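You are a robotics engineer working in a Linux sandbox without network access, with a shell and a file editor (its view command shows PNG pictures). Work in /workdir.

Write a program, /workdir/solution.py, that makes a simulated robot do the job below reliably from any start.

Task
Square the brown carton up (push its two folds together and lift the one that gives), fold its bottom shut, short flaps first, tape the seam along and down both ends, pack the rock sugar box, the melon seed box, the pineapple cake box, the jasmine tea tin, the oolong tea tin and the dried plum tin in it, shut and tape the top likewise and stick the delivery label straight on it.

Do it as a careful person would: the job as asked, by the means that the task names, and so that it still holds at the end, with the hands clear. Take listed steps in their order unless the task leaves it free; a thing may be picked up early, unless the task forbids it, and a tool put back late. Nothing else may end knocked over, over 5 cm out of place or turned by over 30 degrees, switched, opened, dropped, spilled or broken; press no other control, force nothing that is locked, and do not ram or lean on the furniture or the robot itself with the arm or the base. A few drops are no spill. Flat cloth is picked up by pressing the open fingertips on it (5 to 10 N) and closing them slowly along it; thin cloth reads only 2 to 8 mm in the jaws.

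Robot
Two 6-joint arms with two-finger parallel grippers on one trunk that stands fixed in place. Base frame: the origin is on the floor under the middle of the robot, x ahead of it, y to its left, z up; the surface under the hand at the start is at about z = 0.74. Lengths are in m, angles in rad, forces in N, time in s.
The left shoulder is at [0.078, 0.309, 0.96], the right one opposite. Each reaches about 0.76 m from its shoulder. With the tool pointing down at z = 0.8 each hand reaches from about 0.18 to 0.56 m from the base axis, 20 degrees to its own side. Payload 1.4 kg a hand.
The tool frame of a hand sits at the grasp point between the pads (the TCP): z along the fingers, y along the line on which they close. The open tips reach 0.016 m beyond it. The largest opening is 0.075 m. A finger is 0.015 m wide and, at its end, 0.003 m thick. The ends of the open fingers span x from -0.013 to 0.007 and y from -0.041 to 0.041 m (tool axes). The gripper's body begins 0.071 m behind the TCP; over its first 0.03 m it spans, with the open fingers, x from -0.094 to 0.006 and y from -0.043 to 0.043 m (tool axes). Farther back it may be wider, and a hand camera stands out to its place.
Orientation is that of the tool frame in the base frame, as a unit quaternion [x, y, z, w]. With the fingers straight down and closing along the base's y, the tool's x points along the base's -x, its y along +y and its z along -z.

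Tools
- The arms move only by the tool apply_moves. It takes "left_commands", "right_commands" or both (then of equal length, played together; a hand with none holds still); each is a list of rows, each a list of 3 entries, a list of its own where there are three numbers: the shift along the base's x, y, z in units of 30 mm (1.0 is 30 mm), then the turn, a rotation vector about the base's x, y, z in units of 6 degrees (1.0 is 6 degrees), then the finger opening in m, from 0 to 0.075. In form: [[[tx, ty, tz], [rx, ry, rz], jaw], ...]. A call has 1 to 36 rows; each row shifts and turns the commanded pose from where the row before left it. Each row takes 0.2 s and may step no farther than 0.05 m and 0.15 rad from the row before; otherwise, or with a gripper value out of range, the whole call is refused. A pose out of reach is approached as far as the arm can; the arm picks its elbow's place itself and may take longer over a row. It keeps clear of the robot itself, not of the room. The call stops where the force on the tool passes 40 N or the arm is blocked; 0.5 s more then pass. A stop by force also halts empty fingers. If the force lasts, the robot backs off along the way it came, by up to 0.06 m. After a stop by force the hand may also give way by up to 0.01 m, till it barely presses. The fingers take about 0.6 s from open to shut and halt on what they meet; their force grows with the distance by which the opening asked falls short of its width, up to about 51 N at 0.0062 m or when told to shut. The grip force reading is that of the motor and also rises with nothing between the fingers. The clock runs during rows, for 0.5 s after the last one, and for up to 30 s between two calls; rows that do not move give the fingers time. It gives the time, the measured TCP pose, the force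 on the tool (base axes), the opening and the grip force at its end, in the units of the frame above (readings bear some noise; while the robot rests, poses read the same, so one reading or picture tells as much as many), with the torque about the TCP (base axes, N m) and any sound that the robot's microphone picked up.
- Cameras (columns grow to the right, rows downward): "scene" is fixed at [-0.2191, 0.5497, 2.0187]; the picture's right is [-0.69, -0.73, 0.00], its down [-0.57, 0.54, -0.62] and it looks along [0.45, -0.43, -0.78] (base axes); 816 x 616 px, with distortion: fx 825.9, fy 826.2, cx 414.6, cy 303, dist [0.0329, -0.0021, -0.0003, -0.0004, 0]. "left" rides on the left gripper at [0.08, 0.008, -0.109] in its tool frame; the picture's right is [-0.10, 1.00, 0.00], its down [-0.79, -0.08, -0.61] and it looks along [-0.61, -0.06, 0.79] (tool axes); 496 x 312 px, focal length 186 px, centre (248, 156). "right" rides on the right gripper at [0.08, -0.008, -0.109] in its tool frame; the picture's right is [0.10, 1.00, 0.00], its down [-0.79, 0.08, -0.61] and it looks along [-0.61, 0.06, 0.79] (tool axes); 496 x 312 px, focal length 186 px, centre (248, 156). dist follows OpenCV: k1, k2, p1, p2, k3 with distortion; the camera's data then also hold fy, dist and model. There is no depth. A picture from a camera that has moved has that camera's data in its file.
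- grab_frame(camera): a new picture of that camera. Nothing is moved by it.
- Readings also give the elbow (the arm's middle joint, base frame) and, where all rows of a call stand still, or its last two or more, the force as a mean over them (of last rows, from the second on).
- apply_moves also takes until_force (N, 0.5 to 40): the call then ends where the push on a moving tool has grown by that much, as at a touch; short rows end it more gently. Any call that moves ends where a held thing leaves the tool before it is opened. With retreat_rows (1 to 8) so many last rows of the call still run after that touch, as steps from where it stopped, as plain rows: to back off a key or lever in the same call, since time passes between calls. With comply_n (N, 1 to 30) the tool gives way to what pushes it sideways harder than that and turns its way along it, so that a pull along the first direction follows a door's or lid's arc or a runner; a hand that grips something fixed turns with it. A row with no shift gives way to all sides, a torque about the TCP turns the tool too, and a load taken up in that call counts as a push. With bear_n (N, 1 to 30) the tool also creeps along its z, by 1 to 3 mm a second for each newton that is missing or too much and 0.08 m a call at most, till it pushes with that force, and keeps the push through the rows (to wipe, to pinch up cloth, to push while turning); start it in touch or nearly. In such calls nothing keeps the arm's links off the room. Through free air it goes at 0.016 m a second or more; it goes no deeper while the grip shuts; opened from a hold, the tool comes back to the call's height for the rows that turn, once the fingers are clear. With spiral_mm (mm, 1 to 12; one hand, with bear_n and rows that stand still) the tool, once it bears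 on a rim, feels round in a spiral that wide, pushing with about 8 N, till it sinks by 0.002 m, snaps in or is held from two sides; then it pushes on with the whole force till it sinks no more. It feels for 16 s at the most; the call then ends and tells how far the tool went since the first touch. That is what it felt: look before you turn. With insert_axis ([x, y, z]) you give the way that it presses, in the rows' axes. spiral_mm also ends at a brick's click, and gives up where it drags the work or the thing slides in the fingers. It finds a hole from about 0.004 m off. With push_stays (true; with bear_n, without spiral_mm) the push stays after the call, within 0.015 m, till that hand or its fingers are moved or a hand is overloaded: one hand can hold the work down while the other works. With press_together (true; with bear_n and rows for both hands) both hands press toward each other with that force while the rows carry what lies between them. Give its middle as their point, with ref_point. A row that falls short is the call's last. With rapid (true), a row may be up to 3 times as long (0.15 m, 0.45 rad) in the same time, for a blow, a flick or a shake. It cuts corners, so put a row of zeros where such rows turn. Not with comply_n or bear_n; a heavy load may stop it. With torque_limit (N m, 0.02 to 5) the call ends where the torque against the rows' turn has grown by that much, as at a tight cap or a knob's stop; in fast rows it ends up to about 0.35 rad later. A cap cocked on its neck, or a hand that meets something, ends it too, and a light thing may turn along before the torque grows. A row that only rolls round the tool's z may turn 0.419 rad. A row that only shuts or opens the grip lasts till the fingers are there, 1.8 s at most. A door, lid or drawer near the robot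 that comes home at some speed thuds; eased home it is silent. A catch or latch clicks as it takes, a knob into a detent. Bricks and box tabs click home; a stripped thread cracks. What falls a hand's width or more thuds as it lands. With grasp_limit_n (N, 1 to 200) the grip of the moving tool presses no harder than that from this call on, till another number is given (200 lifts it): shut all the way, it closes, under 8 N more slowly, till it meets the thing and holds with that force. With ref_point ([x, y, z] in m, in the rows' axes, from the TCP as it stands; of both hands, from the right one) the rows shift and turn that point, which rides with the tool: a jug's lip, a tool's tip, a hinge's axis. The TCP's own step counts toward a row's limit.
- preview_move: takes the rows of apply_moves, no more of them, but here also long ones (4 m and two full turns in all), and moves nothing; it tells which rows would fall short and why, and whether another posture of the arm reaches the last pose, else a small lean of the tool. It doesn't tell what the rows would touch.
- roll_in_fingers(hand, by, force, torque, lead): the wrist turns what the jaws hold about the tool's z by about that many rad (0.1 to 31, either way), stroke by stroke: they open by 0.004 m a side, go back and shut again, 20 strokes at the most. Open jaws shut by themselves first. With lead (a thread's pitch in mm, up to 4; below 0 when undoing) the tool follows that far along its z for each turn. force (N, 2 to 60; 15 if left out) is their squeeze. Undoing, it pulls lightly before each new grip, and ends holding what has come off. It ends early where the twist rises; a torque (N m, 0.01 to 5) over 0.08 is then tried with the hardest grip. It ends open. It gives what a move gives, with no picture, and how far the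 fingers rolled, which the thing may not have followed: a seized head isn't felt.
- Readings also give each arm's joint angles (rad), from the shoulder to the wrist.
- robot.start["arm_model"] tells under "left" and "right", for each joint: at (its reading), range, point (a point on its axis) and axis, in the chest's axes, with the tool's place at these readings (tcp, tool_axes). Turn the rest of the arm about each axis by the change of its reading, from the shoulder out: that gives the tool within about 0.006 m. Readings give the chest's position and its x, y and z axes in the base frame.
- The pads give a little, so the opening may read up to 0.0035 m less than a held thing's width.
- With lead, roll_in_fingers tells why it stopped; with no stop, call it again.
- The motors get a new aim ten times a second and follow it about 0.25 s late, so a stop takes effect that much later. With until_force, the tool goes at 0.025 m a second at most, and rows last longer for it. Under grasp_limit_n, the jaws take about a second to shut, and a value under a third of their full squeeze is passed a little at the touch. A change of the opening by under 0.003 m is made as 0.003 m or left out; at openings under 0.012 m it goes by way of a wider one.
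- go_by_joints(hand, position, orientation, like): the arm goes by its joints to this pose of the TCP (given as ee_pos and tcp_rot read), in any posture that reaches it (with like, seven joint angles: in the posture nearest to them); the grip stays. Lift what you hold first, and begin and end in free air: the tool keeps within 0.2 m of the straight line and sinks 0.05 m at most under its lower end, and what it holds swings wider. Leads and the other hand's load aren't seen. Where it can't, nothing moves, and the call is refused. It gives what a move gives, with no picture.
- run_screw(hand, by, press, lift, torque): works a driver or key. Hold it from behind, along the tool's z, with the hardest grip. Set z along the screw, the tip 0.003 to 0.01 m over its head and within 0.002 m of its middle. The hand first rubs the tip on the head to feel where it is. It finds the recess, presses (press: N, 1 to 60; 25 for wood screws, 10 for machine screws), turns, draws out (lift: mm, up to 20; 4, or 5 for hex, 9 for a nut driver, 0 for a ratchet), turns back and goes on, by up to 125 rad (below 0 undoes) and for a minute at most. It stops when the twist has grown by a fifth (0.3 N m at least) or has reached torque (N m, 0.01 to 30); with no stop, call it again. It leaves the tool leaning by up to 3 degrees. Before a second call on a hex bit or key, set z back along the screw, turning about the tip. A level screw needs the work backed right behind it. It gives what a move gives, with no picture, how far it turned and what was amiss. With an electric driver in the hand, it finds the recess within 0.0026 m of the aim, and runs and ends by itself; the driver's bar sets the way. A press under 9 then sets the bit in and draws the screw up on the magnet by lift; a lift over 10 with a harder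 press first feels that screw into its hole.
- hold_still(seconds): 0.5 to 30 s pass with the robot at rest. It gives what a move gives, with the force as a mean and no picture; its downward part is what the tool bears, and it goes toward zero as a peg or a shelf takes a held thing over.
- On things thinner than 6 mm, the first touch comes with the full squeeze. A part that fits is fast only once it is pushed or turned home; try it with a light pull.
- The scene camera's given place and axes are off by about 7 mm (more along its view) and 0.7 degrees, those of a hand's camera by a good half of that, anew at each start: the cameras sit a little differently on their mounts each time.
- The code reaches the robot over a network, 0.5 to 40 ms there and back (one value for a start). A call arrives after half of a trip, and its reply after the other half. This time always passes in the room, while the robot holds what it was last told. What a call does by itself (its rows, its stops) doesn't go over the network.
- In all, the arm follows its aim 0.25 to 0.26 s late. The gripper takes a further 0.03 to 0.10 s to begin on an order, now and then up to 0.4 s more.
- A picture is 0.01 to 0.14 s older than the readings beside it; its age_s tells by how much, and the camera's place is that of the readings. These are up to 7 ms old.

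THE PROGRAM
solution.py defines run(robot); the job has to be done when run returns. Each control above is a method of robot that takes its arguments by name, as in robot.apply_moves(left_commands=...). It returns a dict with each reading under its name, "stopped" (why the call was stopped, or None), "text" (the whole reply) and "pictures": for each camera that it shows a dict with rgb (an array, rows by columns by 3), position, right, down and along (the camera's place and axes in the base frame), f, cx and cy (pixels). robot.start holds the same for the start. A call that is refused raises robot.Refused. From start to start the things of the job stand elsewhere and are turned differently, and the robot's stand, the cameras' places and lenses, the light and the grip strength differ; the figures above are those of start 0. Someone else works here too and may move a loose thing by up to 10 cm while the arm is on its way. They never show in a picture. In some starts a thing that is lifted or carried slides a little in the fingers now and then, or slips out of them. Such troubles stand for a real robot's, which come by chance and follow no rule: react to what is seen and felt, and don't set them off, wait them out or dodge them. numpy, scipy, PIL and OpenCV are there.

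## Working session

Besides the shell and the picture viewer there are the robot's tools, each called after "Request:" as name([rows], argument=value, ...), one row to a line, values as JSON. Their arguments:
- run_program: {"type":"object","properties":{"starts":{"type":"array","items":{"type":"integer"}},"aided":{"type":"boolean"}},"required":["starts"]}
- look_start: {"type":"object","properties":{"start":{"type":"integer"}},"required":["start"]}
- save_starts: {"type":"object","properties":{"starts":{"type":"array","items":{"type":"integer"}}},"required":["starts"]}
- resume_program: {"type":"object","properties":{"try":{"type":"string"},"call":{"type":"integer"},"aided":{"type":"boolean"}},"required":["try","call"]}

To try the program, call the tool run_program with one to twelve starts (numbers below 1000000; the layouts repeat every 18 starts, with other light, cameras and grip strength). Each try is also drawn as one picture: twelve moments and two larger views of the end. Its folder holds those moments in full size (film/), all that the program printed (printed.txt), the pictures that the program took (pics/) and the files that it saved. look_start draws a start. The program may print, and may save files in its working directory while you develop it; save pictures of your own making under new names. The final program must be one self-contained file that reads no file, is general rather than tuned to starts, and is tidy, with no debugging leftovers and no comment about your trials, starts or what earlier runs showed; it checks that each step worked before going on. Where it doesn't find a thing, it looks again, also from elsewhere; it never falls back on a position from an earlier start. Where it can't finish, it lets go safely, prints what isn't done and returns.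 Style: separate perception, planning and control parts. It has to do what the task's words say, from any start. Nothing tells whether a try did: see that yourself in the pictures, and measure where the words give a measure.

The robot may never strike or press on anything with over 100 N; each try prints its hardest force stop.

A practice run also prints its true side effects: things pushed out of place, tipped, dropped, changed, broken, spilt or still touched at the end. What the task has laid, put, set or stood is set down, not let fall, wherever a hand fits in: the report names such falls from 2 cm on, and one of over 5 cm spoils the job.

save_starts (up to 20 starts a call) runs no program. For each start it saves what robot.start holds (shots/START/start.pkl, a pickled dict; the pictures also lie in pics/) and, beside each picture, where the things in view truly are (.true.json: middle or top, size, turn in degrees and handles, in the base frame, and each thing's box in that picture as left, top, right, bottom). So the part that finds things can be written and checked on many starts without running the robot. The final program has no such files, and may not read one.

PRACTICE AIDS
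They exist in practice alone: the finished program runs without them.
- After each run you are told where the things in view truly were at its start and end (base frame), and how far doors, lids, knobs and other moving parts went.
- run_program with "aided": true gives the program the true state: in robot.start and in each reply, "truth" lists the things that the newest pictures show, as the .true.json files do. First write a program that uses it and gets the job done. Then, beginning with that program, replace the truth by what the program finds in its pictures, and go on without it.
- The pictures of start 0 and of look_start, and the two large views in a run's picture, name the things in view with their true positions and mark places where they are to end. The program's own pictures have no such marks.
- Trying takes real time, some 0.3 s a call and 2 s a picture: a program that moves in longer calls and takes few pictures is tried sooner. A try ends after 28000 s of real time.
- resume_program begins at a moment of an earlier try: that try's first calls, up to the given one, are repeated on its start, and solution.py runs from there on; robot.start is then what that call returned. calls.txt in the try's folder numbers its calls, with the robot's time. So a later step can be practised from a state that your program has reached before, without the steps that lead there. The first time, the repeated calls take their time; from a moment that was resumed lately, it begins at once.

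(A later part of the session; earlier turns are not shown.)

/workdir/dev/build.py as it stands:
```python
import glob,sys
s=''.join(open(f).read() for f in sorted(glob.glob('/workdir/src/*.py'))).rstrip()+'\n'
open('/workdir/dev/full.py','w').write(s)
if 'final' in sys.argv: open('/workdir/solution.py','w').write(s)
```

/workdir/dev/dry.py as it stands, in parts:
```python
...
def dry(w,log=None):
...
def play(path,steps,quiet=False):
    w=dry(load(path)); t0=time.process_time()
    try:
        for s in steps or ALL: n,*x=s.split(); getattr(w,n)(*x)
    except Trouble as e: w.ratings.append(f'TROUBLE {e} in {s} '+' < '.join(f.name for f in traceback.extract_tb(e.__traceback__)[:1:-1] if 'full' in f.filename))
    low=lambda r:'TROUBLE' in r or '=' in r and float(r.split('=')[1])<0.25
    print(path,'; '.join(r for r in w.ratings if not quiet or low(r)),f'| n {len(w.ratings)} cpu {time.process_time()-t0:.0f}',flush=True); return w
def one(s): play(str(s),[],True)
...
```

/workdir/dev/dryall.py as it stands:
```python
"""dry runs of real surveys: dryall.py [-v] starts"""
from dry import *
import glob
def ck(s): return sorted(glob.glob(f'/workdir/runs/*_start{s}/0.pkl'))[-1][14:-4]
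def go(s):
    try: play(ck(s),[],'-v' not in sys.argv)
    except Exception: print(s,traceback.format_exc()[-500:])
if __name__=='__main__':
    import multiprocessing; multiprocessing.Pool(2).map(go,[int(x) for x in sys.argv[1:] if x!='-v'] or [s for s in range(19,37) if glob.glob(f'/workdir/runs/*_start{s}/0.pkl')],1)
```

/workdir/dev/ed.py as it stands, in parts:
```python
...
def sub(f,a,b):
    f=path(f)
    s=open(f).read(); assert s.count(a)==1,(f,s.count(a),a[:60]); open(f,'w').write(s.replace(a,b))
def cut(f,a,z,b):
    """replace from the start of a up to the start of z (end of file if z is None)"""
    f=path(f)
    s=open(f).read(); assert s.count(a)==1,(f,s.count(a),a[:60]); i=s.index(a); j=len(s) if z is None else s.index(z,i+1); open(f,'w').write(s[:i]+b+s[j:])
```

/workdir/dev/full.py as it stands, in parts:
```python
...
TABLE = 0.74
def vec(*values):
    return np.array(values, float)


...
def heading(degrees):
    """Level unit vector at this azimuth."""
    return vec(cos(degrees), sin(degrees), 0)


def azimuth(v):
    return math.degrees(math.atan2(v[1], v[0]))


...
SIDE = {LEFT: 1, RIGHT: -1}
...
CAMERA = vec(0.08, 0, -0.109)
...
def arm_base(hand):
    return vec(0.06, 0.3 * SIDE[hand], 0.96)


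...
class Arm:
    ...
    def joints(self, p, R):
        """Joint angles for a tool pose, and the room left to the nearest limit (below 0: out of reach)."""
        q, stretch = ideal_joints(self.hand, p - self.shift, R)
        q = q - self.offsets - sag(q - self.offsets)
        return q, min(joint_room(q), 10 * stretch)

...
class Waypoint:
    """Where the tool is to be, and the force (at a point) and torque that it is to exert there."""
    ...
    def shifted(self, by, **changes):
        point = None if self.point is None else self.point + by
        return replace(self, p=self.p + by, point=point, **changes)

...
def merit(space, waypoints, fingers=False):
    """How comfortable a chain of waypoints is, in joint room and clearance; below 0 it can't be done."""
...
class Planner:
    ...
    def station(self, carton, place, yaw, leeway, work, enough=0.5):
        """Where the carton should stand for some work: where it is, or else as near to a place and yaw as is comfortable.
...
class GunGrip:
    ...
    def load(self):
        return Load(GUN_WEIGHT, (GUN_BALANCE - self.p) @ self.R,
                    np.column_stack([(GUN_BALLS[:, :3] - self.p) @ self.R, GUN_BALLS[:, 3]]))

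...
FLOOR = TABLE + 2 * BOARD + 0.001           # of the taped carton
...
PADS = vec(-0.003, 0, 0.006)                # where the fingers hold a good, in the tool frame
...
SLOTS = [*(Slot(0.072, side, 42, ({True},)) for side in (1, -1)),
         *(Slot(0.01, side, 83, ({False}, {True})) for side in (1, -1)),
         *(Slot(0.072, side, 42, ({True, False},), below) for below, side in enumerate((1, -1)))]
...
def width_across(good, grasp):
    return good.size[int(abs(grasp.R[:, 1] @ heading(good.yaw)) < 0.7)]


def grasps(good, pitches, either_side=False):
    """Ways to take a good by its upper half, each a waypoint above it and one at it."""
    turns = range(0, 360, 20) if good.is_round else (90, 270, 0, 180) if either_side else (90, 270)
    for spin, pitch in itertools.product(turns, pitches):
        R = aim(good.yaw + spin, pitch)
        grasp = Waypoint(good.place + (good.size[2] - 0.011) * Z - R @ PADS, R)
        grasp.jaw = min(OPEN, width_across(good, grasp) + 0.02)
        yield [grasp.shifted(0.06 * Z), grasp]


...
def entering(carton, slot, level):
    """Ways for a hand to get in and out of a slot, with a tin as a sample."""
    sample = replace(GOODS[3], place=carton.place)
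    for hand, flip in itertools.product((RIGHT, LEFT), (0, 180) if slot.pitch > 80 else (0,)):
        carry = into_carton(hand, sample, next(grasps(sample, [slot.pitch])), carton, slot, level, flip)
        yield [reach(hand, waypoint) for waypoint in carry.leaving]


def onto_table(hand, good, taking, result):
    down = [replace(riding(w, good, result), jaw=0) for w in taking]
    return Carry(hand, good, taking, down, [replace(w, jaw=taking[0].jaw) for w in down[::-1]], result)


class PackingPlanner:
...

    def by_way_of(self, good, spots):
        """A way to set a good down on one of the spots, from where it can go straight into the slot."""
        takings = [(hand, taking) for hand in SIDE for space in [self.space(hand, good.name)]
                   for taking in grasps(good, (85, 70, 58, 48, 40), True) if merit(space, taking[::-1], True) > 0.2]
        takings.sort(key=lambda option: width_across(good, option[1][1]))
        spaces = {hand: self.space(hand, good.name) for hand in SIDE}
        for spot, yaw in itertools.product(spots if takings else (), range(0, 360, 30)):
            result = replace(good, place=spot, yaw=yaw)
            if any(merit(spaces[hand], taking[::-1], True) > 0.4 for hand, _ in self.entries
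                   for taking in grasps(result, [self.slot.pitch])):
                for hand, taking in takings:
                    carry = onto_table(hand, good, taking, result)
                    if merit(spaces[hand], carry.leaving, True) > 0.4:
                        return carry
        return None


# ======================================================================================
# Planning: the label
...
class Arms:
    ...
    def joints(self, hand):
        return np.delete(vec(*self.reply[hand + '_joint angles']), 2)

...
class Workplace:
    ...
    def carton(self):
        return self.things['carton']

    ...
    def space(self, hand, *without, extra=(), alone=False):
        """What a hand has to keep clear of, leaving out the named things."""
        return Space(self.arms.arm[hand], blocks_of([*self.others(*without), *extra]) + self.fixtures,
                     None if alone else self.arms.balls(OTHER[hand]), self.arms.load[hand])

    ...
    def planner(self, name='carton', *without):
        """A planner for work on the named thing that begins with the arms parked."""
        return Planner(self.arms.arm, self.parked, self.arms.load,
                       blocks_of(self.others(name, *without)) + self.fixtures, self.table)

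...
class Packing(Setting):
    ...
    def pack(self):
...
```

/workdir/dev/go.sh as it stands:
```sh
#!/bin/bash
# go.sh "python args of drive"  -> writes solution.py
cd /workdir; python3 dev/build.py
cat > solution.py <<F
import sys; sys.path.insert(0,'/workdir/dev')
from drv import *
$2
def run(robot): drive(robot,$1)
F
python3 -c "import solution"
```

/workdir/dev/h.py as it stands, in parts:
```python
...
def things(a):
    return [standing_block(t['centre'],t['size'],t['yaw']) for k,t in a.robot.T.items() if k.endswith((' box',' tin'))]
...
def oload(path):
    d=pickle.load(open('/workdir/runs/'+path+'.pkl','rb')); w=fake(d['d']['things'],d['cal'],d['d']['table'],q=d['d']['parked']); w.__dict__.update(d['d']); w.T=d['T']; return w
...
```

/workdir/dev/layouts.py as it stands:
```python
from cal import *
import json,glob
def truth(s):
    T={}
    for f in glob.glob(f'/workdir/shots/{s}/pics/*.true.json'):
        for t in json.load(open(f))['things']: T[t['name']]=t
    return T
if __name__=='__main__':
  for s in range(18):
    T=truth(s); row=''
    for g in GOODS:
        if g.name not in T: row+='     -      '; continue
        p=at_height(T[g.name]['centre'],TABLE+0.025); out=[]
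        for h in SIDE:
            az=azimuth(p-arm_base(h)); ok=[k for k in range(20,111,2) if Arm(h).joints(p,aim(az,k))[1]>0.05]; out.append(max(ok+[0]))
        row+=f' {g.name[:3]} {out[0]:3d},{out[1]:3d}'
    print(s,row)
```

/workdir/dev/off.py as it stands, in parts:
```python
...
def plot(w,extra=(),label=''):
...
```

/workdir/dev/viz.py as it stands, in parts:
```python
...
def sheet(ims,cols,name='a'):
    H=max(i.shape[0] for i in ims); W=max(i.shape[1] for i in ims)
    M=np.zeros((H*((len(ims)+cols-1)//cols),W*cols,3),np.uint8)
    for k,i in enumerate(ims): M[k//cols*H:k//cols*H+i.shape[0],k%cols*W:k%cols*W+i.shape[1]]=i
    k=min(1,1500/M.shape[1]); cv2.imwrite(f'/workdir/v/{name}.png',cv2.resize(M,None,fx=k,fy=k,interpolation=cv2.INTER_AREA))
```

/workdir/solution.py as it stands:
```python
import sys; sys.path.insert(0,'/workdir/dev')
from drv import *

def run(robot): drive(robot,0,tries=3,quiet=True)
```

```bash
cd /workdir/dev; export OMP_NUM_THREADS=1; cat > t8.py <<'E'
from dryall import *
import off,viz
ims=[]
for s in range(19,37):
    try: w=oload(ck(s))
    except Exception as e: print(s,'no ckpt'); continue
    ims.append(off.plot(w,label=f'{s} L{s%18}'))
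    row=''
    for g in GOODS:
        t=w.things[g.name]; p=t.place+0.025*Z; out=[]
        for h in SIDE:
            az=azimuth(p-arm_base(h)); ok=[k for k in range(20,111,2) if Arm(h).joints(p,aim(az,k))[1]>0.05]; out.append(max(ok+[0]))
        row+=f' {g.name[:3]} {t.place[0]:.2f},{t.place[1]:.2f} {max(out):3d}'
    print(s,row)
viz.sheet(ims,5)
print(GOODS)
E
python3 t8.py
```

```text
19  roc 0.60,0.14  72 mel 0.48,0.18 104 pin 0.69,0.06  44 jas 0.32,0.13 110 ool 0.43,0.08 104 dri 0.57,0.04  70
20  roc 0.40,0.02 102 mel 0.57,-0.05  72 pin 0.69,-0.08  44 jas 0.48,0.10  94 ool 0.66,0.05  52 dri 0.45,-0.06  96
21  roc 0.33,0.07 110 mel 0.61,0.11  68 pin 0.28,0.15 110 jas 0.47,0.11  98 ool 0.40,-0.06 106 dri 0.51,0.02  80
22  roc 0.53,-0.10  84 mel 0.68,-0.00  40 pin 0.42,0.09 106 jas 0.32,0.01 110 ool 0.54,-0.01  72 dri 0.39,-0.08 110
23  roc 0.34,0.13 110 mel 0.67,0.11  54 pin 0.58,-0.00  64 jas 0.46,0.11 102 ool 0.46,-0.03  90 dri 0.37,0.01 106
24  roc 0.36,0.14 110 mel 0.48,0.15  98 pin 0.65,0.11  58 jas 0.41,0.01  98 ool 0.76,0.07  22 dri 0.54,-0.00  72
25  roc 0.37,-0.02 106 mel 0.41,0.08 106 pin 0.66,0.07  52 jas 0.48,-0.02  86 ool 0.63,-0.03  54 dri 0.52,0.10  86
26  roc 0.32,0.11 110 mel 0.40,0.10 110 pin 0.56,-0.06  74 jas 0.33,-0.09 110 ool 0.43,-0.01  94 dri 0.61,0.06  62
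27  roc 0.37,0.16 110 mel 0.37,-0.01 106 pin 0.61,0.06  62 jas 0.48,0.06  90 ool 0.71,0.00  32 dri 0.51,-0.03  80
28  roc 0.21,0.31 110 mel 0.55,0.27  88 pin 0.22,0.18 110 jas 0.53,0.15  90 ool 0.42,0.13 110 dri 0.42,0.28 110
29  roc 0.28,0.22 110 mel 0.47,0.03  88 pin 0.51,0.20  96 jas 0.35,0.09 110 ool 0.66,0.02  48 dri 0.56,0.09  78
30  roc 0.39,0.28 110 mel 0.50,0.23 100 pin 0.50,0.13  94 jas 0.63,0.17  66 ool 0.77,0.18  30 dri 0.69,0.26  56
31  roc 0.28,0.18 110 mel 0.38,0.16 110 pin 0.50,0.21  98 jas 0.29,0.02 110 ool 0.51,0.07  84 dri 0.63,0.14  64
32  roc 0.26,0.13 110 mel 0.36,0.09 110 pin 0.57,0.12  78 jas 0.32,-0.05 110 ool 0.43,0.00  92 dri 0.48,0.08  92
33  roc 0.39,0.12 110 mel 0.45,-0.01  90 pin 0.61,0.00  56 jas 0.36,0.03 110 ool 0.62,0.10  64 dri 0.53,0.14  88
34 no ckpt
35  roc 0.57,0.24  82 mel 0.52,0.02  76 pin 0.42,0.01  96 jas 0.27,0.04 110 ool 0.65,0.19  64 dri 0.50,0.16  96
36  roc 0.60,0.14  72 mel 0.45,0.15 106 pin 0.67,-0.01  44 jas 0.34,0.17 110 ool 0.47,0.04  90 dri 0.54,0.01  72
[Good(name='rock sugar box', colour='blue', size=(0.048, 0.066, 0.036), is_round=False, place=None, yaw=0.0), Good(name='melon seed box', colour='yellow', size=(0.05, 0.068, 0.038), is_round=False, place=None, yaw=0.0), Good(name='pineapple cake box', colour='orange', size=(0.05, 0.062, 0.03), is_round=False, place=None, yaw=0.0), Good(name='jasmine tea tin', colour='green', size=(0.052, 0.052, 0.04), is_round=True, place=None, yaw=0.0), Good(name='oolong tea tin', colour='red', size=(0.052, 0.052, 0.04), is_round=True, place=None, yaw=0.0), Good(name='dried plum tin', colour='purple', size=(0.05, 0.05, 0.034), is_round=True, place=None, yaw=0.0)]
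```

View /workdir/v/a.png

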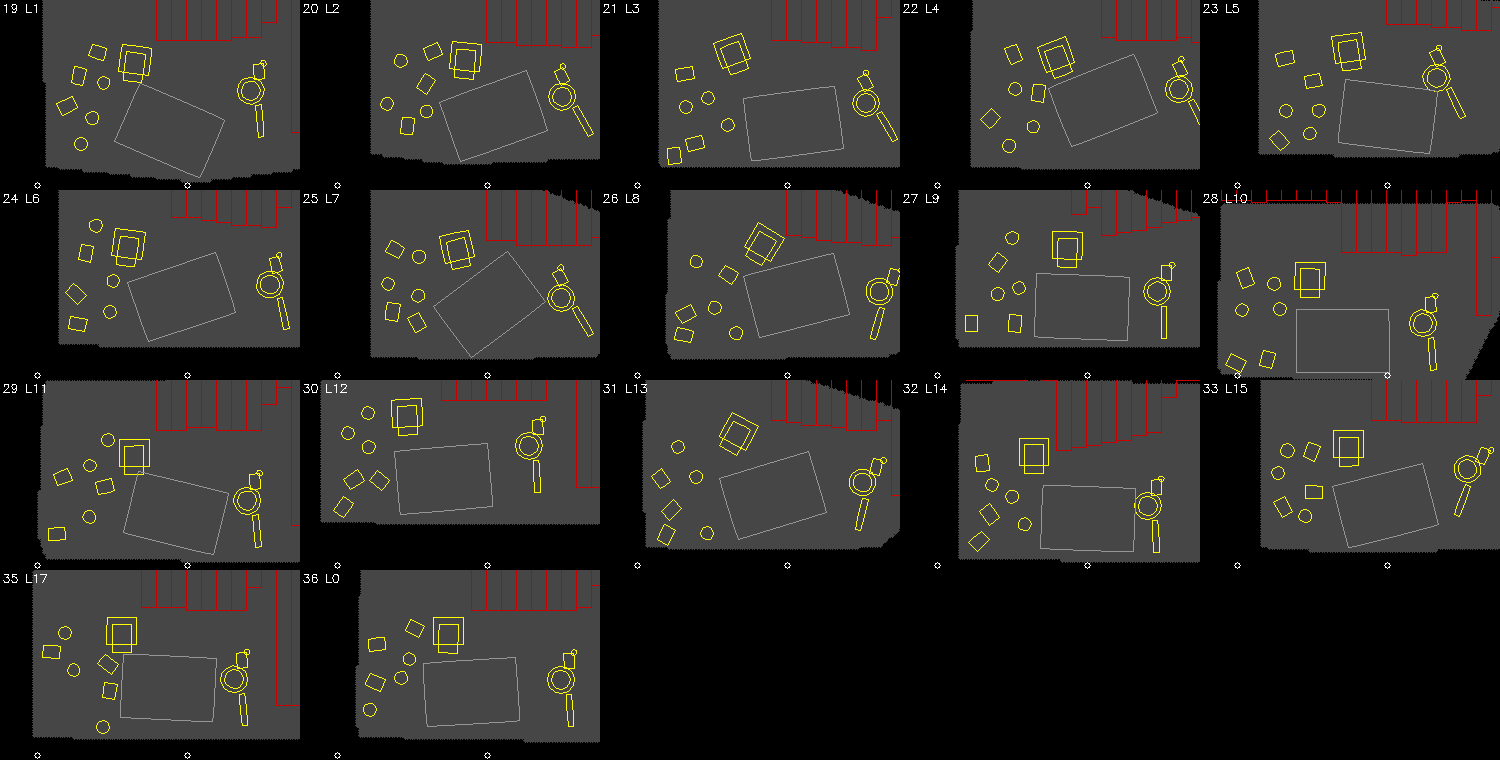

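```bash
cd /workdir; cat src/b_arm.py
```

```text
# ======================================================================================
# Models: the arms
# ======================================================================================

LEFT, RIGHT = 'left', 'right'
SIDE = {LEFT: 1, RIGHT: -1}
OTHER = {LEFT: RIGHT, RIGHT: LEFT}
OPEN = 0.075
TIP = vec(-0.003, 0, 0.016)                 # end of the fingers, in the tool frame
GRIPPING_PITCH = 54                         # from here on the fingers press with their rubber ends
CAMERA = vec(0.08, 0, -0.109)
WRIST_TO_TCP = vec(0.044, 0, 0.1664)
UPPER_ARM, FOREARM, WRIST_LINK = 0.264, vec(0.245, 0, 0.06), 0.074
FLANGE = np.array([[0, 0, 1], [0, 1, 0], [-1, 0, 0.0]])
JOINT_MIN = vec(-2.583, -1.536, 0.035, -1.536, 0.17, -2.059)   # joint 5 is kept off its singular ends
JOINT_MAX = vec(3.019, 2.059, 3.054, 1.536, 2.97, 2.059)
STIFFNESS = vec(80, 80, 80, 10, 10, 10)     # N m per radian
STALL = 0.15                                # an arm that trails its command this far is stopped as blocked
HEAD = Block(vec(-0.005, 0, 1.495), vec(0.07, 0.105, 0.05), np.eye(3))
TRUNK = Block(vec(0, 0, 0.86), vec(0.15, 0.4, 0.04), np.eye(3))
MAST = Block(vec(-0.03, 0, 1.2), vec(0.03, 0.03, 0.3), np.eye(3))


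def arm_base(hand):
    return vec(0.06, 0.3 * SIDE[hand], 0.96)


def ideal_chain(hand, q):
    """Joint places, joint axes, the axes of the forearm and the pose of the tool, as the robot reckons them."""
    s = SIDE[hand]
    A1 = from_rotvec(-s * q[0] * Z)
    A2 = A1 @ from_rotvec(q[1] * Y)
    A3 = A2 @ from_rotvec((q[2] - math.pi / 2) * Y)
    A4 = A3 @ from_rotvec(q[3] * Y)
    A5 = A4 @ from_rotvec(s * (q[4] - math.pi / 2) * Z)
    R = A5 @ from_rotvec(-s * q[5] * X) @ FLANGE
    shoulder = arm_base(hand) + 0.02 * A1[:, 0]
    elbow = shoulder + UPPER_ARM * A2[:, 2]
    bend = elbow + A3 @ FOREARM
    wrist = bend + WRIST_LINK * A4[:, 0]
    places = np.array([arm_base(hand), shoulder, elbow, bend, wrist, wrist])
    axes = np.array([-s * Z, A1[:, 1], A1[:, 1], A1[:, 1], s * A4[:, 2], -s * A5[:, 0]])
    return places, axes, A3, wrist + R @ WRIST_TO_TCP, R


def ideal_pose(hand, q):
    return ideal_chain(hand, q)[3:]


def ideal_joints(hand, p, R):
    """Joint angles for a tool pose, and how much farther the arm could stretch."""
    s = SIDE[hand]
    w = p - R @ WRIST_TO_TCP - arm_base(hand)
    swing = math.atan2(w[1], w[0])
    A = from_rotvec(swing * Z)
    z = A.T @ R[:, 2]
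    yaw = math.asin(min(1, max(-1, z[1])))
    pitch = math.atan2(-z[2], z[0])
    if pitch < -math.pi / 2:
        pitch += 2 * math.pi
    out = math.hypot(w[0], w[1]) - 0.02 - WRIST_LINK * math.cos(pitch)
    up = w[2] + WRIST_LINK * math.sin(pitch)
    span, lower = math.hypot(out, up), math.hypot(FOREARM[0], FOREARM[2])
    fold = math.acos(min(1, max(-1, (span ** 2 - UPPER_ARM ** 2 - lower ** 2) / (2 * UPPER_ARM * lower))))
    q2 = math.atan2(out, up) - math.atan2(lower * math.sin(fold), UPPER_ARM + lower * math.cos(fold))
    q3 = fold + math.atan2(FOREARM[2], FOREARM[0])
    B = (A @ from_rotvec(pitch * Y) @ from_rotvec(yaw * Z)).T @ R @ FLANGE.T
    q = vec(-s * swing, q2, q3, pitch - q2 - q3 + math.pi / 2, math.pi / 2 + s * yaw,
            -s * math.atan2(B[2, 1], B[1, 1]))
    return q, UPPER_ARM + lower - span


def joint_room(q):
    return min((q - JOINT_MIN).min(), (JOINT_MAX - q).min())


def sag(q):
    """How far the joints give under the arm's own weight without the motors reading it."""
    wrist = 1.1 * math.sin(q[1] + q[2] + q[3])
    elbow = wrist + 4.9 * math.sin(q[1] + q[2] - 0.24)
    return vec(0, 0.0014 * (elbow + 9 * math.sin(q[1])), 0.0014 * elbow, 0.0096 * wrist, 0, 0)


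FINGER_BALLS = np.array([[-0.003, 0.001, 0.012, 0.004], [-0.007, 0.003, -0.002, 0.007], [-0.003, 0.005, -0.022, 0.009],
                         [-0.025, 0.005, -0.016, 0.009], [-0.005, 0.009, -0.042, 0.011], [-0.03, 0.008, -0.038, 0.012],
                         [-0.055, 0.008, -0.037, 0.011]]
                        + [[x, 0.012, -0.06, 0.013] for x in (-0.005, -0.031, -0.057, -0.083)])
PALM_BALLS = np.array([[x, y, -0.088, 0.02] for x in (-0.076, -0.044, -0.012) for y in (-0.024, 0, 0.024)]
                      + [[-0.044, 0, -0.125, 0.034], [*CAMERA, 0.02], [0.045, 0, -0.125, 0.012],
                         [0.015, 0, -0.135, 0.012]])
TIP_BALLS, BOTH_FINGERS = 6, 2 * len(FINGER_BALLS)
FINGER_CORNERS = np.array([[x, y, 0.016] for x in (-0.013, 0.007) for y in (0, 0.003)]
                          + [[0.007, 0, -0.07], [0.007, 0.025, -0.07], [0.007, 0.025, -0.05], [-0.065, 0, -0.035],
                             [-0.065, 0.02, -0.05]])


def hand_balls(jaw):
    """The gripper as balls (x, y, z, radius) in the tool frame, the TIP_BALLS of the fingers' ends first."""
    finger = FINGER_BALLS + vec(0, jaw / 2, 0, 0)
    return np.vstack([np.stack([finger, finger * vec(1, -1, 1, 1)], axis=1).reshape(-1, 4), PALM_BALLS])


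class Arm:
    """An arm as it truly stands, in terms of the joint angles that its motors read.

    Its errors are six joint offsets and the shift of the tool in a middling posture.
    """

    def __init__(self, hand, errors=(0,) * 9):
        self.hand, self.offsets, self.shift = hand, vec(*errors[:6]), NONE
        middling = vec(0.38, 0.15 * SIDE[hand], 0.82)
        self.shift = middling + errors[6:9] - self.pose(ideal_joints(hand, middling, aim(0, 90))[0])[0]

    def chain(self, q):
        places, axes, forearm, p, R = ideal_chain(self.hand, q + self.offsets + sag(q))
        return places + self.shift, axes, forearm, p + self.shift, R

    def pose(self, q):
        return self.chain(q)[3:]

    def joints(self, p, R):
        """Joint angles for a tool pose, and the room left to the nearest limit (below 0: out of reach)."""
        q, stretch = ideal_joints(self.hand, p - self.shift, R)
        q = q - self.offsets - sag(q - self.offsets)
        return q, min(joint_room(q), 10 * stretch)

    def aims(self, waypoint, load=None):
        """The joint aims that make the soft arm hold a waypoint, and the room left to their limits."""
        q, room = self.joints(waypoint.p, waypoint.R)
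        pushes = [(waypoint.force, waypoint.p if waypoint.point is None else waypoint.point)]
        if load is not None:
            pushes.append((load.weight * Z, waypoint.p + waypoint.R @ load.centre))
        elif not waypoint.force.any() and not waypoint.torque.any():
            return q, room
        places, axes = self.chain(q)[:2]
        moments = sum(np.cross(point - places, force) for force, point in pushes) + waypoint.torque
        q = q + (axes * moments).sum(axis=1) / STIFFNESS
        return q, min(room, joint_room(q))

    def lead(self, waypoint):
        """How far the command has to lie beyond a waypoint for its force."""
        return norm(self.pose(self.aims(waypoint)[0])[0] - waypoint.p)

    def balls(self, q, jaw, load=None):
        """The gripper, what it holds and the links, as balls in the base frame."""
        (_, shoulder, elbow, bend, wrist, _), axes, forearm, p, R = self.chain(q)
        tool = hand_balls(jaw) if load is None else np.vstack([hand_balls(jaw), load.balls])
        root = elbow + FOREARM[2] * forearm[:, 2]
        links = [[*(wrist + out * SIDE[self.hand] * axes[4]), 0.033] for out in (0, 0.045, 0.077)] + [[*bend, 0.045]]
        links += [[*(root + (bend - root) * t), 0.038] for t in (0.8, 0.6, 0.4, 0.2)] + [[*(root + elbow) / 2, 0.06]]
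        links += [[*(shoulder + (elbow - shoulder) * t), 0.045] for t in (0.75, 0.5, 0.25)] + [[*shoulder, 0.06]]
        return np.vstack([np.column_stack([p + tool[:, :3] @ R.T, tool[:, 3]]), links])


@dataclass
class Load:
    """What a hand holds: its weight, centre of mass and balls, in the tool frame."""
    weight: float
    centre: np.ndarray
    balls: np.ndarray


@dataclass
class Waypoint:
    """Where the tool is to be, and the force (at a point) and torque that it is to exert there."""
    p: np.ndarray
    R: np.ndarray
    jaw: float = 0.0
    force: np.ndarray = field(default_factory=NONE.copy)
    point: np.ndarray = None
    torque: np.ndarray = field(default_factory=NONE.copy)

    def shifted(self, by, **changes):
        point = None if self.point is None else self.point + by
        return replace(self, p=self.p + by, point=point, **changes)

    def turned(self, Q, pivot, **changes):
        point = None if self.point is None else pivot + Q @ (self.point - pivot)
        return replace(self, p=pivot + Q @ (self.p - pivot), R=Q @ self.R, point=point, **changes)


def fingertip(point, R, force=NONE, jaw=0.0):
    """Waypoint that has the end of the fingers at a point."""
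    return Waypoint(point - R @ TIP, R, jaw, force, point)


def pressing(point, R, push, jaw=0.0):
    """Waypoint that has the lowest corner of the fingers bear down on a point."""
    return fingertip(point + 0.01 * abs(R[2, 0]) * Z, R, -push * Z, jaw)
```

```bash
cd /workdir/dev; export OMP_NUM_THREADS=1; cat > t9.py <<'E'
from dryall import *
for s,name in((24,'oolong tea tin'),(30,'oolong tea tin'),(27,'oolong tea tin'),(22,'melon seed box'),(20,'pineapple cake box')):
    w=oload(ck(s)); g=w.things[name]
    for h in SIDE:
        arm=w.arms.arm[h]; az=azimuth(g.place-arm_base(h)); out=''
        for pitch in range(22,48,3):
            R=aim(az,pitch); corner=vec(0.007,0,0.016)
            depth=min(0.02,g.size[2]-(0.0966*cos(pitch)-0.096*sin(pitch)+0.002)+(-(R@corner)[2]))
            p=g.place+(g.size[2]-depth)*Z-R@corner
            q,room=arm.joints(p,R); out+=f' {pitch}:d{depth*1000:.0f},r{room:.2f},q3={q[2]:.2f}' if room>-0.1 else ''
        print(s,h,np.degrees(arm.offsets).round(1),out)
E
python3 t9.py
```

```text
24 left [-0.5 -1.4  0.2  1.  -1.5  1.4]  22:d-3,r0.23,q3=0.83 25:d4,r0.16,q3=0.73 28:d11,r0.08,q3=0.57 31:d19,r-0.01,q3=0.23
24 right [-0.1 -0.9 -0.5  0.5 -1.3  1.8] 
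30 left [ 0.7 -1.6  0.6 -3.6  1.6  1.6]  22:d-3,r0.23,q3=0.82 25:d4,r0.15,q3=0.71 28:d11,r0.07,q3=0.56 31:d19,r-0.02,q3=0.22
30 right [ 0.1 -0.7 -1.  -2.1  1.3 -1.5] 
27 left [-0.5 -0.9 -0.8  1.3 -0.8  1.7]  22:d-3,r0.38,q3=1.02 25:d4,r0.30,q3=0.93 28:d11,r0.22,q3=0.83 31:d19,r0.13,q3=0.70 34:d20,r0.04,q3=0.49 37:d20,r-0.06,q3=0.25
27 right [ 0.2 -1.6 -0.8  5.8  1.2 -3.9]  22:d-3,r0.60,q3=1.22 25:d4,r0.53,q3=1.16 28:d11,r0.44,q3=1.08 31:d19,r0.36,q3=0.99 34:d20,r0.26,q3=0.89 37:d20,r0.16,q3=0.75 40:d20,r0.05,q3=0.54 43:d20,r-0.06,q3=0.25
22 left [-0.6 -1.2  0.5  1.9 -1.3 -2.1]  22:d-5,r0.72,q3=1.29 25:d2,r0.65,q3=1.23 28:d9,r0.56,q3=1.17 31:d17,r0.48,q3=1.09 34:d20,r0.38,q3=1.00 37:d20,r0.29,q3=0.89 40:d20,r0.18,q3=0.75 43:d20,r0.07,q3=0.56 46:d20,r-0.04,q3=0.22
22 right [ 0.2 -2.1  0.7  3.1  0.1 -1.6]  22:d-5,r0.77,q3=1.33 25:d2,r0.69,q3=1.27 28:d9,r0.61,q3=1.20 31:d17,r0.52,q3=1.13 34:d20,r0.43,q3=1.04 37:d20,r0.33,q3=0.94 40:d20,r0.22,q3=0.81 43:d20,r0.11,q3=0.64 46:d20,r-0.00,q3=0.22
20 left [ 0.2 -1.5  1.3 -1.3 -1.  -1. ]  22:d-13,r0.14,q3=0.68 25:d-6,r0.07,q3=0.53 28:d1,r-0.01,q3=0.21
20 right [ 0.1 -1.5  1.   1.3  1.7 -3.9]  22:d-13,r0.92,q3=1.43 25:d-6,r0.85,q3=1.38 28:d1,r0.76,q3=1.32 31:d9,r0.68,q3=1.25 34:d16,r0.58,q3=1.17 37:d20,r0.48,q3=1.09 40:d20,r0.38,q3=0.99 43:d20,r0.27,q3=0.87 46:d20,r0.16,q3=0.71
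```

```bash
cd /workdir/dev; export OMP_NUM_THREADS=1; cat ed.py; cat > e1.py <<'E'
from ed import *
sub('f5_goods','''def grasps(good, pitches, either_side=False):
    """Ways to take a good by its upper half, each a waypoint above it and one at it."""
    turns = range(0, 360, 20) if good.is_round else (90, 270, 0, 180) if either_side else (90, 270)
    for spin, pitch in itertools.product(turns, pitches):
        R = aim(good.yaw + spin, pitch)
        grasp = Waypoint(good.place + (good.size[2] - 0.011) * Z - R @ PADS, R)
        grasp.jaw = min(OPEN, width_across(good, grasp) + 0.02)
        yield [grasp.shifted(0.06 * Z), grasp]
''','''def grasps(good, pitches, spins=(90, 270)):
    """Ways to take a good by its upper part, each a waypoint above it and one at it.

    At a low pitch the hand's camera comes near the table, and only the top of the good can be had.
    """
    for spin, pitch in itertools.product(range(0, 360, 15) if good.is_round else spins, pitches):
        R = aim(good.yaw + spin, pitch)
        height = max(good.size[2] - 0.011, 0.027 - (R @ (CAMERA - PADS))[2])
        grasp = Waypoint(good.place + height * Z - R @ PADS, R)
        grasp.jaw = min(OPEN, width_across(good, grasp) + 0.02 + 0.01 * bool(spin % 90 and not good.is_round))
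        if height < good.size[2] + 0.005:
            yield [grasp.shifted(0.06 * Z), grasp]
''')
cut('f5_goods','''    def by_way_of(self, good, spots):''',None,'''    def by_way_of(self, good, spots):
        """A way to set a good down on one of the spots, from where it can go straight into the slot."""
        spaces = {hand: self.space(hand, good.name) for hand in SIDE}
        spins = [side + skew for skew in (0, 14, -14) for side in (90, 270, 0, 180)]
        takings = [(min(0.4, merit(spaces[hand], taking[::-1], True)) - taking[1].jaw, hand, taking) for hand in SIDE
                   for taking in grasps(good, (85, 100, 70, 58, 48, 42, 37, 33, 30, 28), spins)]
        takings = sorted((option for option in takings if option[0] > -0.03), key=lambda option: -option[0])[:30]
        for spot, yaw in itertools.product(spots if takings else (), range(0, 360, 30)):
            result = replace(good, place=spot, yaw=yaw)
            if any(merit(spaces[hand], taking[::-1], True) > 0.4 for hand, _ in self.entries
                   for taking in grasps(result, [self.slot.pitch])):
                for rating, hand, taking in takings:
                    carry = onto_table(hand, good, taking, result)
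                    if rating > takings[0][0] - 0.15 and merit(spaces[hand], carry.leaving, True) > rating:
                        return carry
        return None

''')
E
python3 - <<'E'
print(open('/workdir/dev/ed.py').read()[:0])
E
```

```text
def path(f): return f if '/' in f else '/workdir/src/'+f+('' if f.endswith('.py') else '.py')
def sub(f,a,b):
    f=path(f)
    s=open(f).read(); assert s.count(a)==1,(f,s.count(a),a[:60]); open(f,'w').write(s.replace(a,b))
def cut(f,a,z,b):
    """replace from the start of a up to the start of z (end of file if z is None)"""
    f=path(f)
    s=open(f).read(); assert s.count(a)==1,(f,s.count(a),a[:60]); i=s.index(a); j=len(s) if z is None else s.index(z,i+1); open(f,'w').write(s[:i]+b+s[j:])
```

```bash
cd /workdir/dev; export OMP_NUM_THREADS=1; python3 e1.py; python3 build.py; cat > t10.py <<'E'
"""packing only, from the survey, with the carton put upright at the packing place"""
from dryall import *
import glob
def go(s):
    w=dry(load(ck(s))); c=w.carton
    w.things['carton']=replace(c,place=vec(0.41,-0.14,TABLE),yaw=-88,shear=90,lying=False,taped=True,flaps={k:0 for k in c.flaps}); t0=time.process_time()
    try:
        w.things['carton']=w.planner().station(w.carton,vec(0.41,-0.19,TABLE),-12,24,lambda carton:[(entering(carton, slot, FLOOR + 0.04 * (slot.below is not None)), carton) for slot in SLOTS],0.3)
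        w.pack()
    except Trouble as e: w.ratings.append(f'TROUBLE {e}')
    print(s,w.carton.place[:2],w.carton.yaw,'; '.join(w.ratings),f'cpu {time.process_time()-t0:.0f}',flush=True)
if __name__=='__main__':
    import multiprocessing; multiprocessing.Pool(2).map(go,[int(x) for x in sys.argv[1:]] or [s for s in range(19,37) if s!=34],1)
E
sed -n '/^class Carton/,/def axes/p' ../src/c_things.py | head -40; timeout 500 python3 t10.py
```

```text
class Carton:
    """The carton, with its length along yaw (to the robot's right) and place under its middle.

    The flaps are those of the end that is worked on: it is up, or toward the robot where the carton
    lies. The other end is taped shut or has its flaps straight. Shear is 90 where it is square.
    """
    place: np.ndarray
    yaw: float
    lying: bool = False
    taped: bool = False
    shear: float = 90.0
    flaps: dict = field(default_factory=UNFOLDED.copy)

    @property
    def along(self):
        return heading(self.yaw)

    @property
    def across(self):
        return heading(self.yaw + 90)

    def point(self, along=0.0, across=0.0, up=0.0):
        return self.place + along * self.along + across * self.across + up * Z

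    def axes(self):multiprocessing.pool.RemoteTraceback: 
"""
Traceback (most recent call last):
  File "/workdir/dev/t10.py", line 6, in go
    w.things['carton']=replace(c,place=vec(0.41,-0.14,TABLE),yaw=-88,shear=90,lying=False,taped=True,flaps={k:0 for k in c.flaps}); t0=time.process_time()
                                                                                                                         ^^^^^^^
AttributeError: 'FlatCarton' object has no attribute 'flaps'
"""

The above exception was the direct cause of the following exception:

Traceback (most recent call last):
  File "/workdir/dev/t10.py", line 13, in <module>
    import multiprocessing; multiprocessing.Pool(2).map(go,[int(x) for x in sys.argv[1:]] or [s for s in range(19,37) if s!=34],1)
                            ~~~~~~~~~~~~~~~~~~~~~~~~~~~^^^^^^^^^^^^^^^^^^^^^^^^^^^^^^^^^^^^^^^^^^^^^^^^^^^^^^^^^^^^^^^^^^^^^^^^^^^
AttributeError: 'FlatCarton' object has no attribute 'flaps'
```

```bash
cd /workdir/dev; export OMP_NUM_THREADS=1; sed -i "s/w.things\['carton'\]=replace(c,place=vec(0.41,-0.14,TABLE).*; t0=/w.things['carton']=Carton(vec(0.41,-0.14,TABLE),-88,taped=True); t0=/" t10.py; timeout 560 python3 t10.py 2>&1 | tail -20
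```

```text
20 [ 0.405 -0.195] -12.0 r jasmine>; r dried>; r rock>; l melon; r melon>; r oolong>; r pineapple; r pineapple> cpu 12
19 [ 0.405 -0.195] -12.0 r jasmine>; r oolong>; l rock; r rock>; l melon; r melon>; r dried>; l pineapple; r pineapple> cpu 29
21 [ 0.405 -0.195] -12.0 r jasmine>; r dried>; r rock>; r pineapple>; r oolong>; l melon; r melon> cpu 17
22 [ 0.405 -0.195] -12.0 r jasmine>; r oolong>; l rock; r rock>; l melon; r melon>; l pineapple; r pineapple>; l dried; r dried> cpu 13
23 [ 0.405 -0.195] -12.0 r oolong>; r jasmine>; r rock>; l melon; r melon>; r dried>; l pineapple; r pineapple> cpu 12
25 [ 0.405 -0.195] -12.0 r jasmine>; r oolong>; r rock>; r melon>; r dried>; l pineapple; r pineapple> cpu 13
24 [ 0.405 -0.195] -12.0 r jasmine>; r dried>; r rock>; l melon; r melon>; l pineapple; r pineapple>; TROUBLE no way to pack the oolong tea tin cpu 16
27 [ 0.405 -0.195] -12.0 r jasmine>; r dried>; r melon>; l rock; r rock>; r oolong>; l pineapple; r pineapple> cpu 9
26 [ 0.405 -0.225] -12.0 r oolong>; r dried>; r melon>; r rock>; r jasmine>; l pineapple; r pineapple> cpu 12
28 [ 0.405 -0.195] -12.0 r oolong>; r jasmine>; l rock; r rock>; l melon; r melon>; r dried>; r pineapple; r pineapple> cpu 23
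29 [ 0.405 -0.195] -12.0 r jasmine>; r dried>; r melon>; l rock; r rock>; l pineapple; r pineapple>; l oolong; r oolong> cpu 23
30 [ 0.45 -0.24] -6.0 l jasmine; r jasmine>; l dried; r dried>; l rock; r rock>; l melon; r melon>; r pineapple>; TROUBLE no way to pack the oolong tea tin cpu 17
31 [ 0.405 -0.195] -12.0 r jasmine>; r oolong>; l rock; r rock>; l melon; r melon>; r pineapple>; l dried; r dried> cpu 23
32 [ 0.405 -0.195] -12.0 r oolong>; r dried>; r rock>; r melon>; r jasmine>; r pineapple> cpu 17
33 [ 0.405 -0.195] -12.0 r jasmine>; r dried>; r rock>; r melon>; r pineapple>; r oolong> cpu 16
35 [ 0.405 -0.195] -12.0 r jasmine>; r dried>; r pineapple>; l rock; r rock>; r melon>; l oolong; r oolong> cpu 19
36 [ 0.405 -0.195] -12.0 r jasmine>; r oolong>; l rock; r rock>; l melon; r melon>; r dried>; l pineapple; r pineapple> cpu 17
```

```bash
cd /workdir/dev; export OMP_NUM_THREADS=1; cat > e1.py <<'E'
from ed import *
sub('f5_goods','''        height = max(good.size[2] - 0.011, 0.027 - (R @ (CAMERA - PADS))[2])
        grasp = Waypoint(good.place + height * Z - R @ PADS, R)
''','''        rise = max(0, 0.038 - good.size[2] - (R @ (CAMERA - PADS))[2])
        grasp = Waypoint(good.place + (good.size[2] - 0.011 + rise) * Z - 0.4 * rise * heading(good.yaw + spin) - R @ PADS, R)
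''')
sub('f5_goods','if height < good.size[2] + 0.005:','if rise < 0.016:')
sub('f5_goods','''        spins = [side''','''        if good.is_round:
            good = replace(good, yaw=azimuth(min((good.place - arm_base(hand) for hand in SIDE), key=norm)))
        spins = [side''')
sub('f5_goods','37, 33, 30, 28)','37, 33, 31, 29)')
E
python3 e1.py; python3 build.py; timeout 560 python3 t10.py 24 30 2>&1 | tail -20; cat drv.py
```

```text
24 [ 0.405 -0.195] -12.0 r jasmine>; r dried>; r rock>; l melon; r melon>; l pineapple; r pineapple>; l oolong; r oolong> cpu 15
30 [ 0.45 -0.24] -6.0 l jasmine; r jasmine>; l oolong; r oolong>; l rock; r rock>; l melon; r melon>; r pineapple>; l dried; r dried> cpu 16
"""drive the job's steps with checkpoints"""
from h import *
from cal import errs
def tstate(w):
    t=w.arms.robot.T; c=t.get('brown carton')
    if not c: return ''
    g=lambda n:t.get('brown carton '+n,{}).get('now',-1)
    return f"{np.round(np.array(c['centre'])*1e3).astype(int)} y{c['yaw']:.0f} t{c['tilt']} sh{g('left wall'):.0f} "+' '.join(e[0].upper()+''.join(f" {g(s+' '+e+' flap'):.0f}" for s in('left','right','front','back')) for e in('bottom','top'))
def belief(c):
    return f"{np.round(c.wall(NEAR)[0]*1e3).astype(int) if isinstance(c,Carton) else np.round((c.place-0.075*heading(c.yaw))*1e3).astype(int)} y{c.yaw:.0f} sh{c.shear:.0f} "+(' '.join(f'{v:.0f}' for v in c.flaps.values()) if isinstance(c,Carton) else '')
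def instrument(w,verbose):
    perform,inspect=w.perform,w.inspect
    def p(legs,name='carton'):
        for i,leg in enumerate(legs):
            try: perform([leg],name)
            except Trouble: print('   at leg',i,'of',len(legs),tstate(w),*[((w.arms.pose(h)[0]-c[-1].p)*1e3).round() for h,c in leg.chains.items()],*[w.arms.width(h) for h in leg.chains]); raise
            if verbose and leg.speed and (verbose>1 or leg.after or leg.sound): print('  ',i,tstate(w),*[f"{h[0]} e{((w.arms.pose(h)[0]-c[-1].p)*1e3).round().astype(int)} F{w.arms.force(h).round().astype(int)}" for h,c in leg.chains.items()])
    def ins(*a,**k):
        c=inspect(*a,**k)
        if verbose: print('   saw',belief(c),'| true',tstate(w))
        return c
    w.perform,w.inspect=p,ins
def save(w,name):
    keep={k:w.__dict__.pop(k) for k in ('perform','inspect','recover')}
    import io,contextlib
    with contextlib.redirect_stdout(io.StringIO()): wsave(w,name)
    w.__dict__.update(keep)
ALL='survey square_up stand_up fold_short_flaps tape turn_over pack fold_short_flaps tape put_gun_home stick_label let_go'.split()
def where(e): return ' < '.join(f'{f.name}:{f.lineno}' for f in traceback.extract_tb(e.__traceback__)[:0:-1] if 'full' in f.filename and f.name not in ('attempt','_play','follow','_call'))
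def drive(robot,steps,start=None,verbose=1,tries=1,quiet=False):
    """steps: a list, or the index in ALL to go on from. Checkpoints are named by index then."""
    import contextlib
    if start and '{s}' in start: start=start.format(s=__import__('os').getcwd().split('start')[-1])
    w=wload(robot,start) if start else Job(Rec(robot)); watch(w); instrument(w,verbose)
    todo=[(str(i),s) for i,s in enumerate(ALL)][steps:] if isinstance(steps,int) else [((s if isinstance(s,str) else s.__name__).replace(' ','_'),s) for s in steps]
    log=open('log.txt','w',buffering=1) if quiet else sys.stdout; end='DONE'; again=[]
    recover=w.recover
    def rec():
        again.append(w.arms.robot.n); print('   recover at call',w.arms.robot.n,tstate(w)); recover()
    w.recover=rec
    with contextlib.redirect_stdout(log):
      try:
        for name,step in todo:
            t0=time.process_time()
            if isinstance(step,str): n,*a=step.split(); w.attempt(getattr(w,n),*a,tries=tries)
            else: step(w,w.arms)
            save(w,name)
            print(name,step if isinstance(step,str) else '','call',w.arms.robot.n,f'cpu {time.process_time()-t0:.0f}',errs(w.things,w.arms.robot.T) if step=='survey' else tstate(w))
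      except Trouble as e: end=f'TROUBLE in {name} {e} | {where(e)} call {w.arms.robot.n}'; save(w,'trouble')
      except Exception: end=''.join(traceback.format_exc().splitlines(True)[-4:])[-500:]+f' call {w.arms.robot.n}'; save(w,'trouble')
      finally: dump(w)
      if quiet: print(end)
    print(end,'recovered at',again)
```

```bash
cd /workdir; export OMP_NUM_THREADS=1; dev/go.sh "[exp],'{r}_start{s}/0'.replace('{r}','080' if __import__('os').getcwd().endswith('24') else '087')" "
def exp(w,a):
    def nc():
        P=PackingPlanner.__new__(PackingPlanner); P.space=w.space; P.entries=[(LEFT,0)]; P.slot=SLOTS[2]
        for n in ('oolong tea tin','pineapple cake box','jasmine tea tin','dried plum tin'):
            g=w.things[n]
            if g.place[0]<0.6: continue
            spots=np.array([[x,y,TABLE] for x in np.arange(0.26,0.58,0.02) for y in np.arange(0,0.4,0.02)])
            room=np.min([b.distance(spots+0.02*Z) for b in blocks_of(w.others(n))+w.fixtures]+[w.table.room_at(spots)],axis=0)
            c=P.by_way_of(g,sorted(spots[room>0.045],key=lambda s:norm(s-vec(0.42,0.1,TABLE))))
            if c: print(n,'pitch',np.degrees(np.arcsin(-c.taking[1].R[2,2])).round(),c.result.place); return c
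        raise Trouble('none')
    w.next_carry=nc
    for i in range(3):
        w.pack_one(); print('call',a.robot.n,{k.split()[0]:(v['centre'],v['tilt']) for k,v in a.robot.T.items() if k.startswith(('ool','pine'))})
"
```

```text
(no output)
```

Request:
resume_program(try="080_start24", call=33, aided=true)

```text
start 24: the program crashed; ended at 117 s after 31 calls; force stops 0; side effects: none; picture: runs/088_start24/film.png
truly, at the start (base frame, m): brown carton middle [0.45, -0.204, 0.742], turned -71.0 degrees; rock sugar box middle [0.365, 0.137, 0.758], turned -10.0 degrees; brown carton inside top [0.408, -0.219, 0.818], turned -71.0 degrees; melon seed box middle [0.485, 0.147, 0.759], turned 136.0 degrees; pineapple cake box middle [0.649, 0.107, 0.755], turned -103.0 degrees; jasmine tea tin middle [0.415, 0.01, 0.76], turned 158.0 degrees; oolong tea tin middle [0.76, 0.069, 0.76], turned -36.0 degrees; dried plum tin middle [0.538, -0.003, 0.757], turned 33.0 degrees; delivery label middle [0.656, -0.058, 0.815], turned -97.0 degrees; brown carton left bottom flap middle [0.358, -0.198, 0.748], turned to 0.0 degrees (shut 90.0, open 0.0); brown carton front bottom flap middle [0.366, -0.233, 0.742], turned to 0.0 degrees (shut 90.0, open 0.0); brown carton left wall middle [0.439, -0.171, 0.748], turned to 2.0 degrees (shut 90.0, open 0.0); brown carton back bottom flap middle [0.414, -0.375, 0.751], turned to 0.0 degrees (shut 90.0, open 0.0); brown carton left top flap middle [0.519, -0.144, 0.748], turned to 0.0 degrees (shut 90.0, open 0.0); brown carton front top flap middle [0.534, -0.176, 0.742], turned to 0.0 degrees (shut 90.0, open 0.0); brown carton back wall middle [0.498, -0.346, 0.751], turned to 178.0 degrees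 (shut 90.0, open 0.0)
truly, at the end (base frame, m): rock sugar box middle [0.365, 0.137, 0.758], turned -10.0 degrees; brown carton inside top [0.408, -0.219, 0.818], turned -71.0 degrees; melon seed box middle [0.485, 0.147, 0.759], turned 136.0 degrees; pineapple cake box middle [0.36, 0.06, 0.755], turned -158.0 degrees; jasmine tea tin middle [0.415, 0.01, 0.76], turned 158.0 degrees; oolong tea tin middle [0.784, 0.059, 0.76], turned -36.0 degrees; dried plum tin middle [0.538, -0.003, 0.757], turned 33.0 degrees; delivery label middle [0.656, -0.058, 0.815], turned -97.0 degrees; label feeder middle [0.681, -0.062, 0.777], turned -97.0 degrees; brown carton left top flap middle [0.519, -0.144, 0.748], turned to 0.0 degrees (shut 90.0, open 0.0); brown carton front top flap middle [0.534, -0.176, 0.742], turned to 0.0 degrees (shut 90.0, open 0.0); brown carton left wall middle [0.439, -0.171, 0.748], turned to 2.0 degrees (shut 90.0, open 0.0); brown carton back top flap middle [0.582, -0.318, 0.751], turned to 0.0 degrees (shut 90.0, open 0.0)
truly, parts that move: brown carton left bottom flap turns from 90 (shut) to 0 (open) degrees: 0 at the start, 0 to 0 on the way, 0 at the end; brown carton front bottom flap turns from 90 (shut) to 0 (open) degrees: 0 at the start, 0 to 0 on the way, 0 at the end; brown carton left wall turns from 90 (shut) to 0 (open) degrees: 2 at the start, 2 to 2 on the way, 2 at the end; brown carton back bottom flap turns from 90 (shut) to 0 (open) degrees: 0 at the start, 0 to 0 on the way, 0 at the end; brown carton left top flap turns from 90 (shut) to 0 (open) degrees: 0 at the start, 0 to 0 on the way, 0 at the end; brown carton front top flap turns from 90 (shut) to 0 (open) degrees: 0 at the start, 0 to 0 on the way, 0 at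 the end; brown carton back wall turns from 90 (shut) to 0 (open) degrees: 178 at the start, 178 to 178 on the way, 178 at the end; brown carton back top flap turns from 90 (shut) to 0 (open) degrees: 0 at the start, 0 to 0 on the way, 0 at the end
4]
call 51 {'pineapple': ([0.36, 0.06, 0.755], 0), 'oolong': ([0.76, 0.069, 0.76], 0)}
oolong tea tin pitch 29.0 [0.48 0.06 0.74]
Traceback (most recent call last):
  File "/workdir/dev/drv.py", line 46, in drive
    else: step(w,w.arms)
          ~~~~^^^^^^^^^^
  File "solution.py", line 17, in exp
    w.pack_one(); print('call',a.robot.n,{k.split()[0]:(v['centre'],v['tilt']) for k,v in a.robot.T.items() if k.startswith(('ool','pine'))})
    ~~~~~~~~~~^^
  File "/workdir/dev/full.py", line 2792, in pack_one
    return self.carry(replace(carry, good=seen, taking=[riding(w, carry.good, seen) for w in carry.taking]))
           ~~~~~~~~~~^^^^^^^^^^^^^^^^^^^^^^^^^^^^^^^^^^^^^^^^^^^^^^^^^^^^^^^^^^^^^^^^^^^^^^^^^^^^^^^^^^^^^^^
  File "/workdir/dev/full.py", line 2757, in carry
    width = self.take(carry)
  File "/workdir/dev/full.py", line 2749, in take
    raise Trouble(f'the {good.name} is not between the fingers')
full.Trouble: the oolong tea tin is not between the fingers

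During handling of the above exception, another exception occurred:

Traceback (most recent call last):
  File "solution.py", line 19, in run
    def run(robot): drive(robot,[exp],'{r}_start{s}/0'.replace('{r}','080' if __import__('os').getcwd().endswith('24') else '087'))
                    ~~~~~^^^^^^^^^^^^^^^^^^^^^^^^^^^^^^^^^^^^^^^^^^^^^^^^^^^^^^^^^^^^^^^^^^^^^^^^^^^^^^^^^^^^^^^^^^^^^^^^^^^^^^^^^^
  File "/workdir/dev/drv.py", line 49, in drive
    except Trouble as e: end=f'TROUBLE in {name} {e} | {where(e)} call {w.arms.robot.n}'; save(w,'trouble')
                                                                                          ~~~~^^^^^^^^^^^^^
  File "/workdir/dev/drv.py", line 26, in save
    with contextlib.redirect_stdout(io.StringIO()): wsave(w,name)
                                                    ~~~~~^^^^^^^^
  File "/workdir/dev/h.py", line 41, in wsave
    pickle.dump(dict(n=a.robot.n,T=a.robot.T,command=a.command,load=a.load,cal=w.eyes.calibration,gains=w.eyes.gains,d=d,v=v),open(name+'.pkl','wb')); print('CHECKPOINT',name,'call',a.robot.n)
    ~~~~~~~~~~~^^^^^^^^^^^^^^^^^^^^^^^^^^^^^^^^^^^^^^^^^^^^^^^^^^^^^^^^^^^^^^^^^^^^^^^^^^^^^^^^^^^^^^^^^^^^^^^^^^^^^^^^^^^^^^^^^^^^^^^^^^^^^^^^^^^^^^
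AttributeError: Can't get local object 'exp.<locals>.nc'
```

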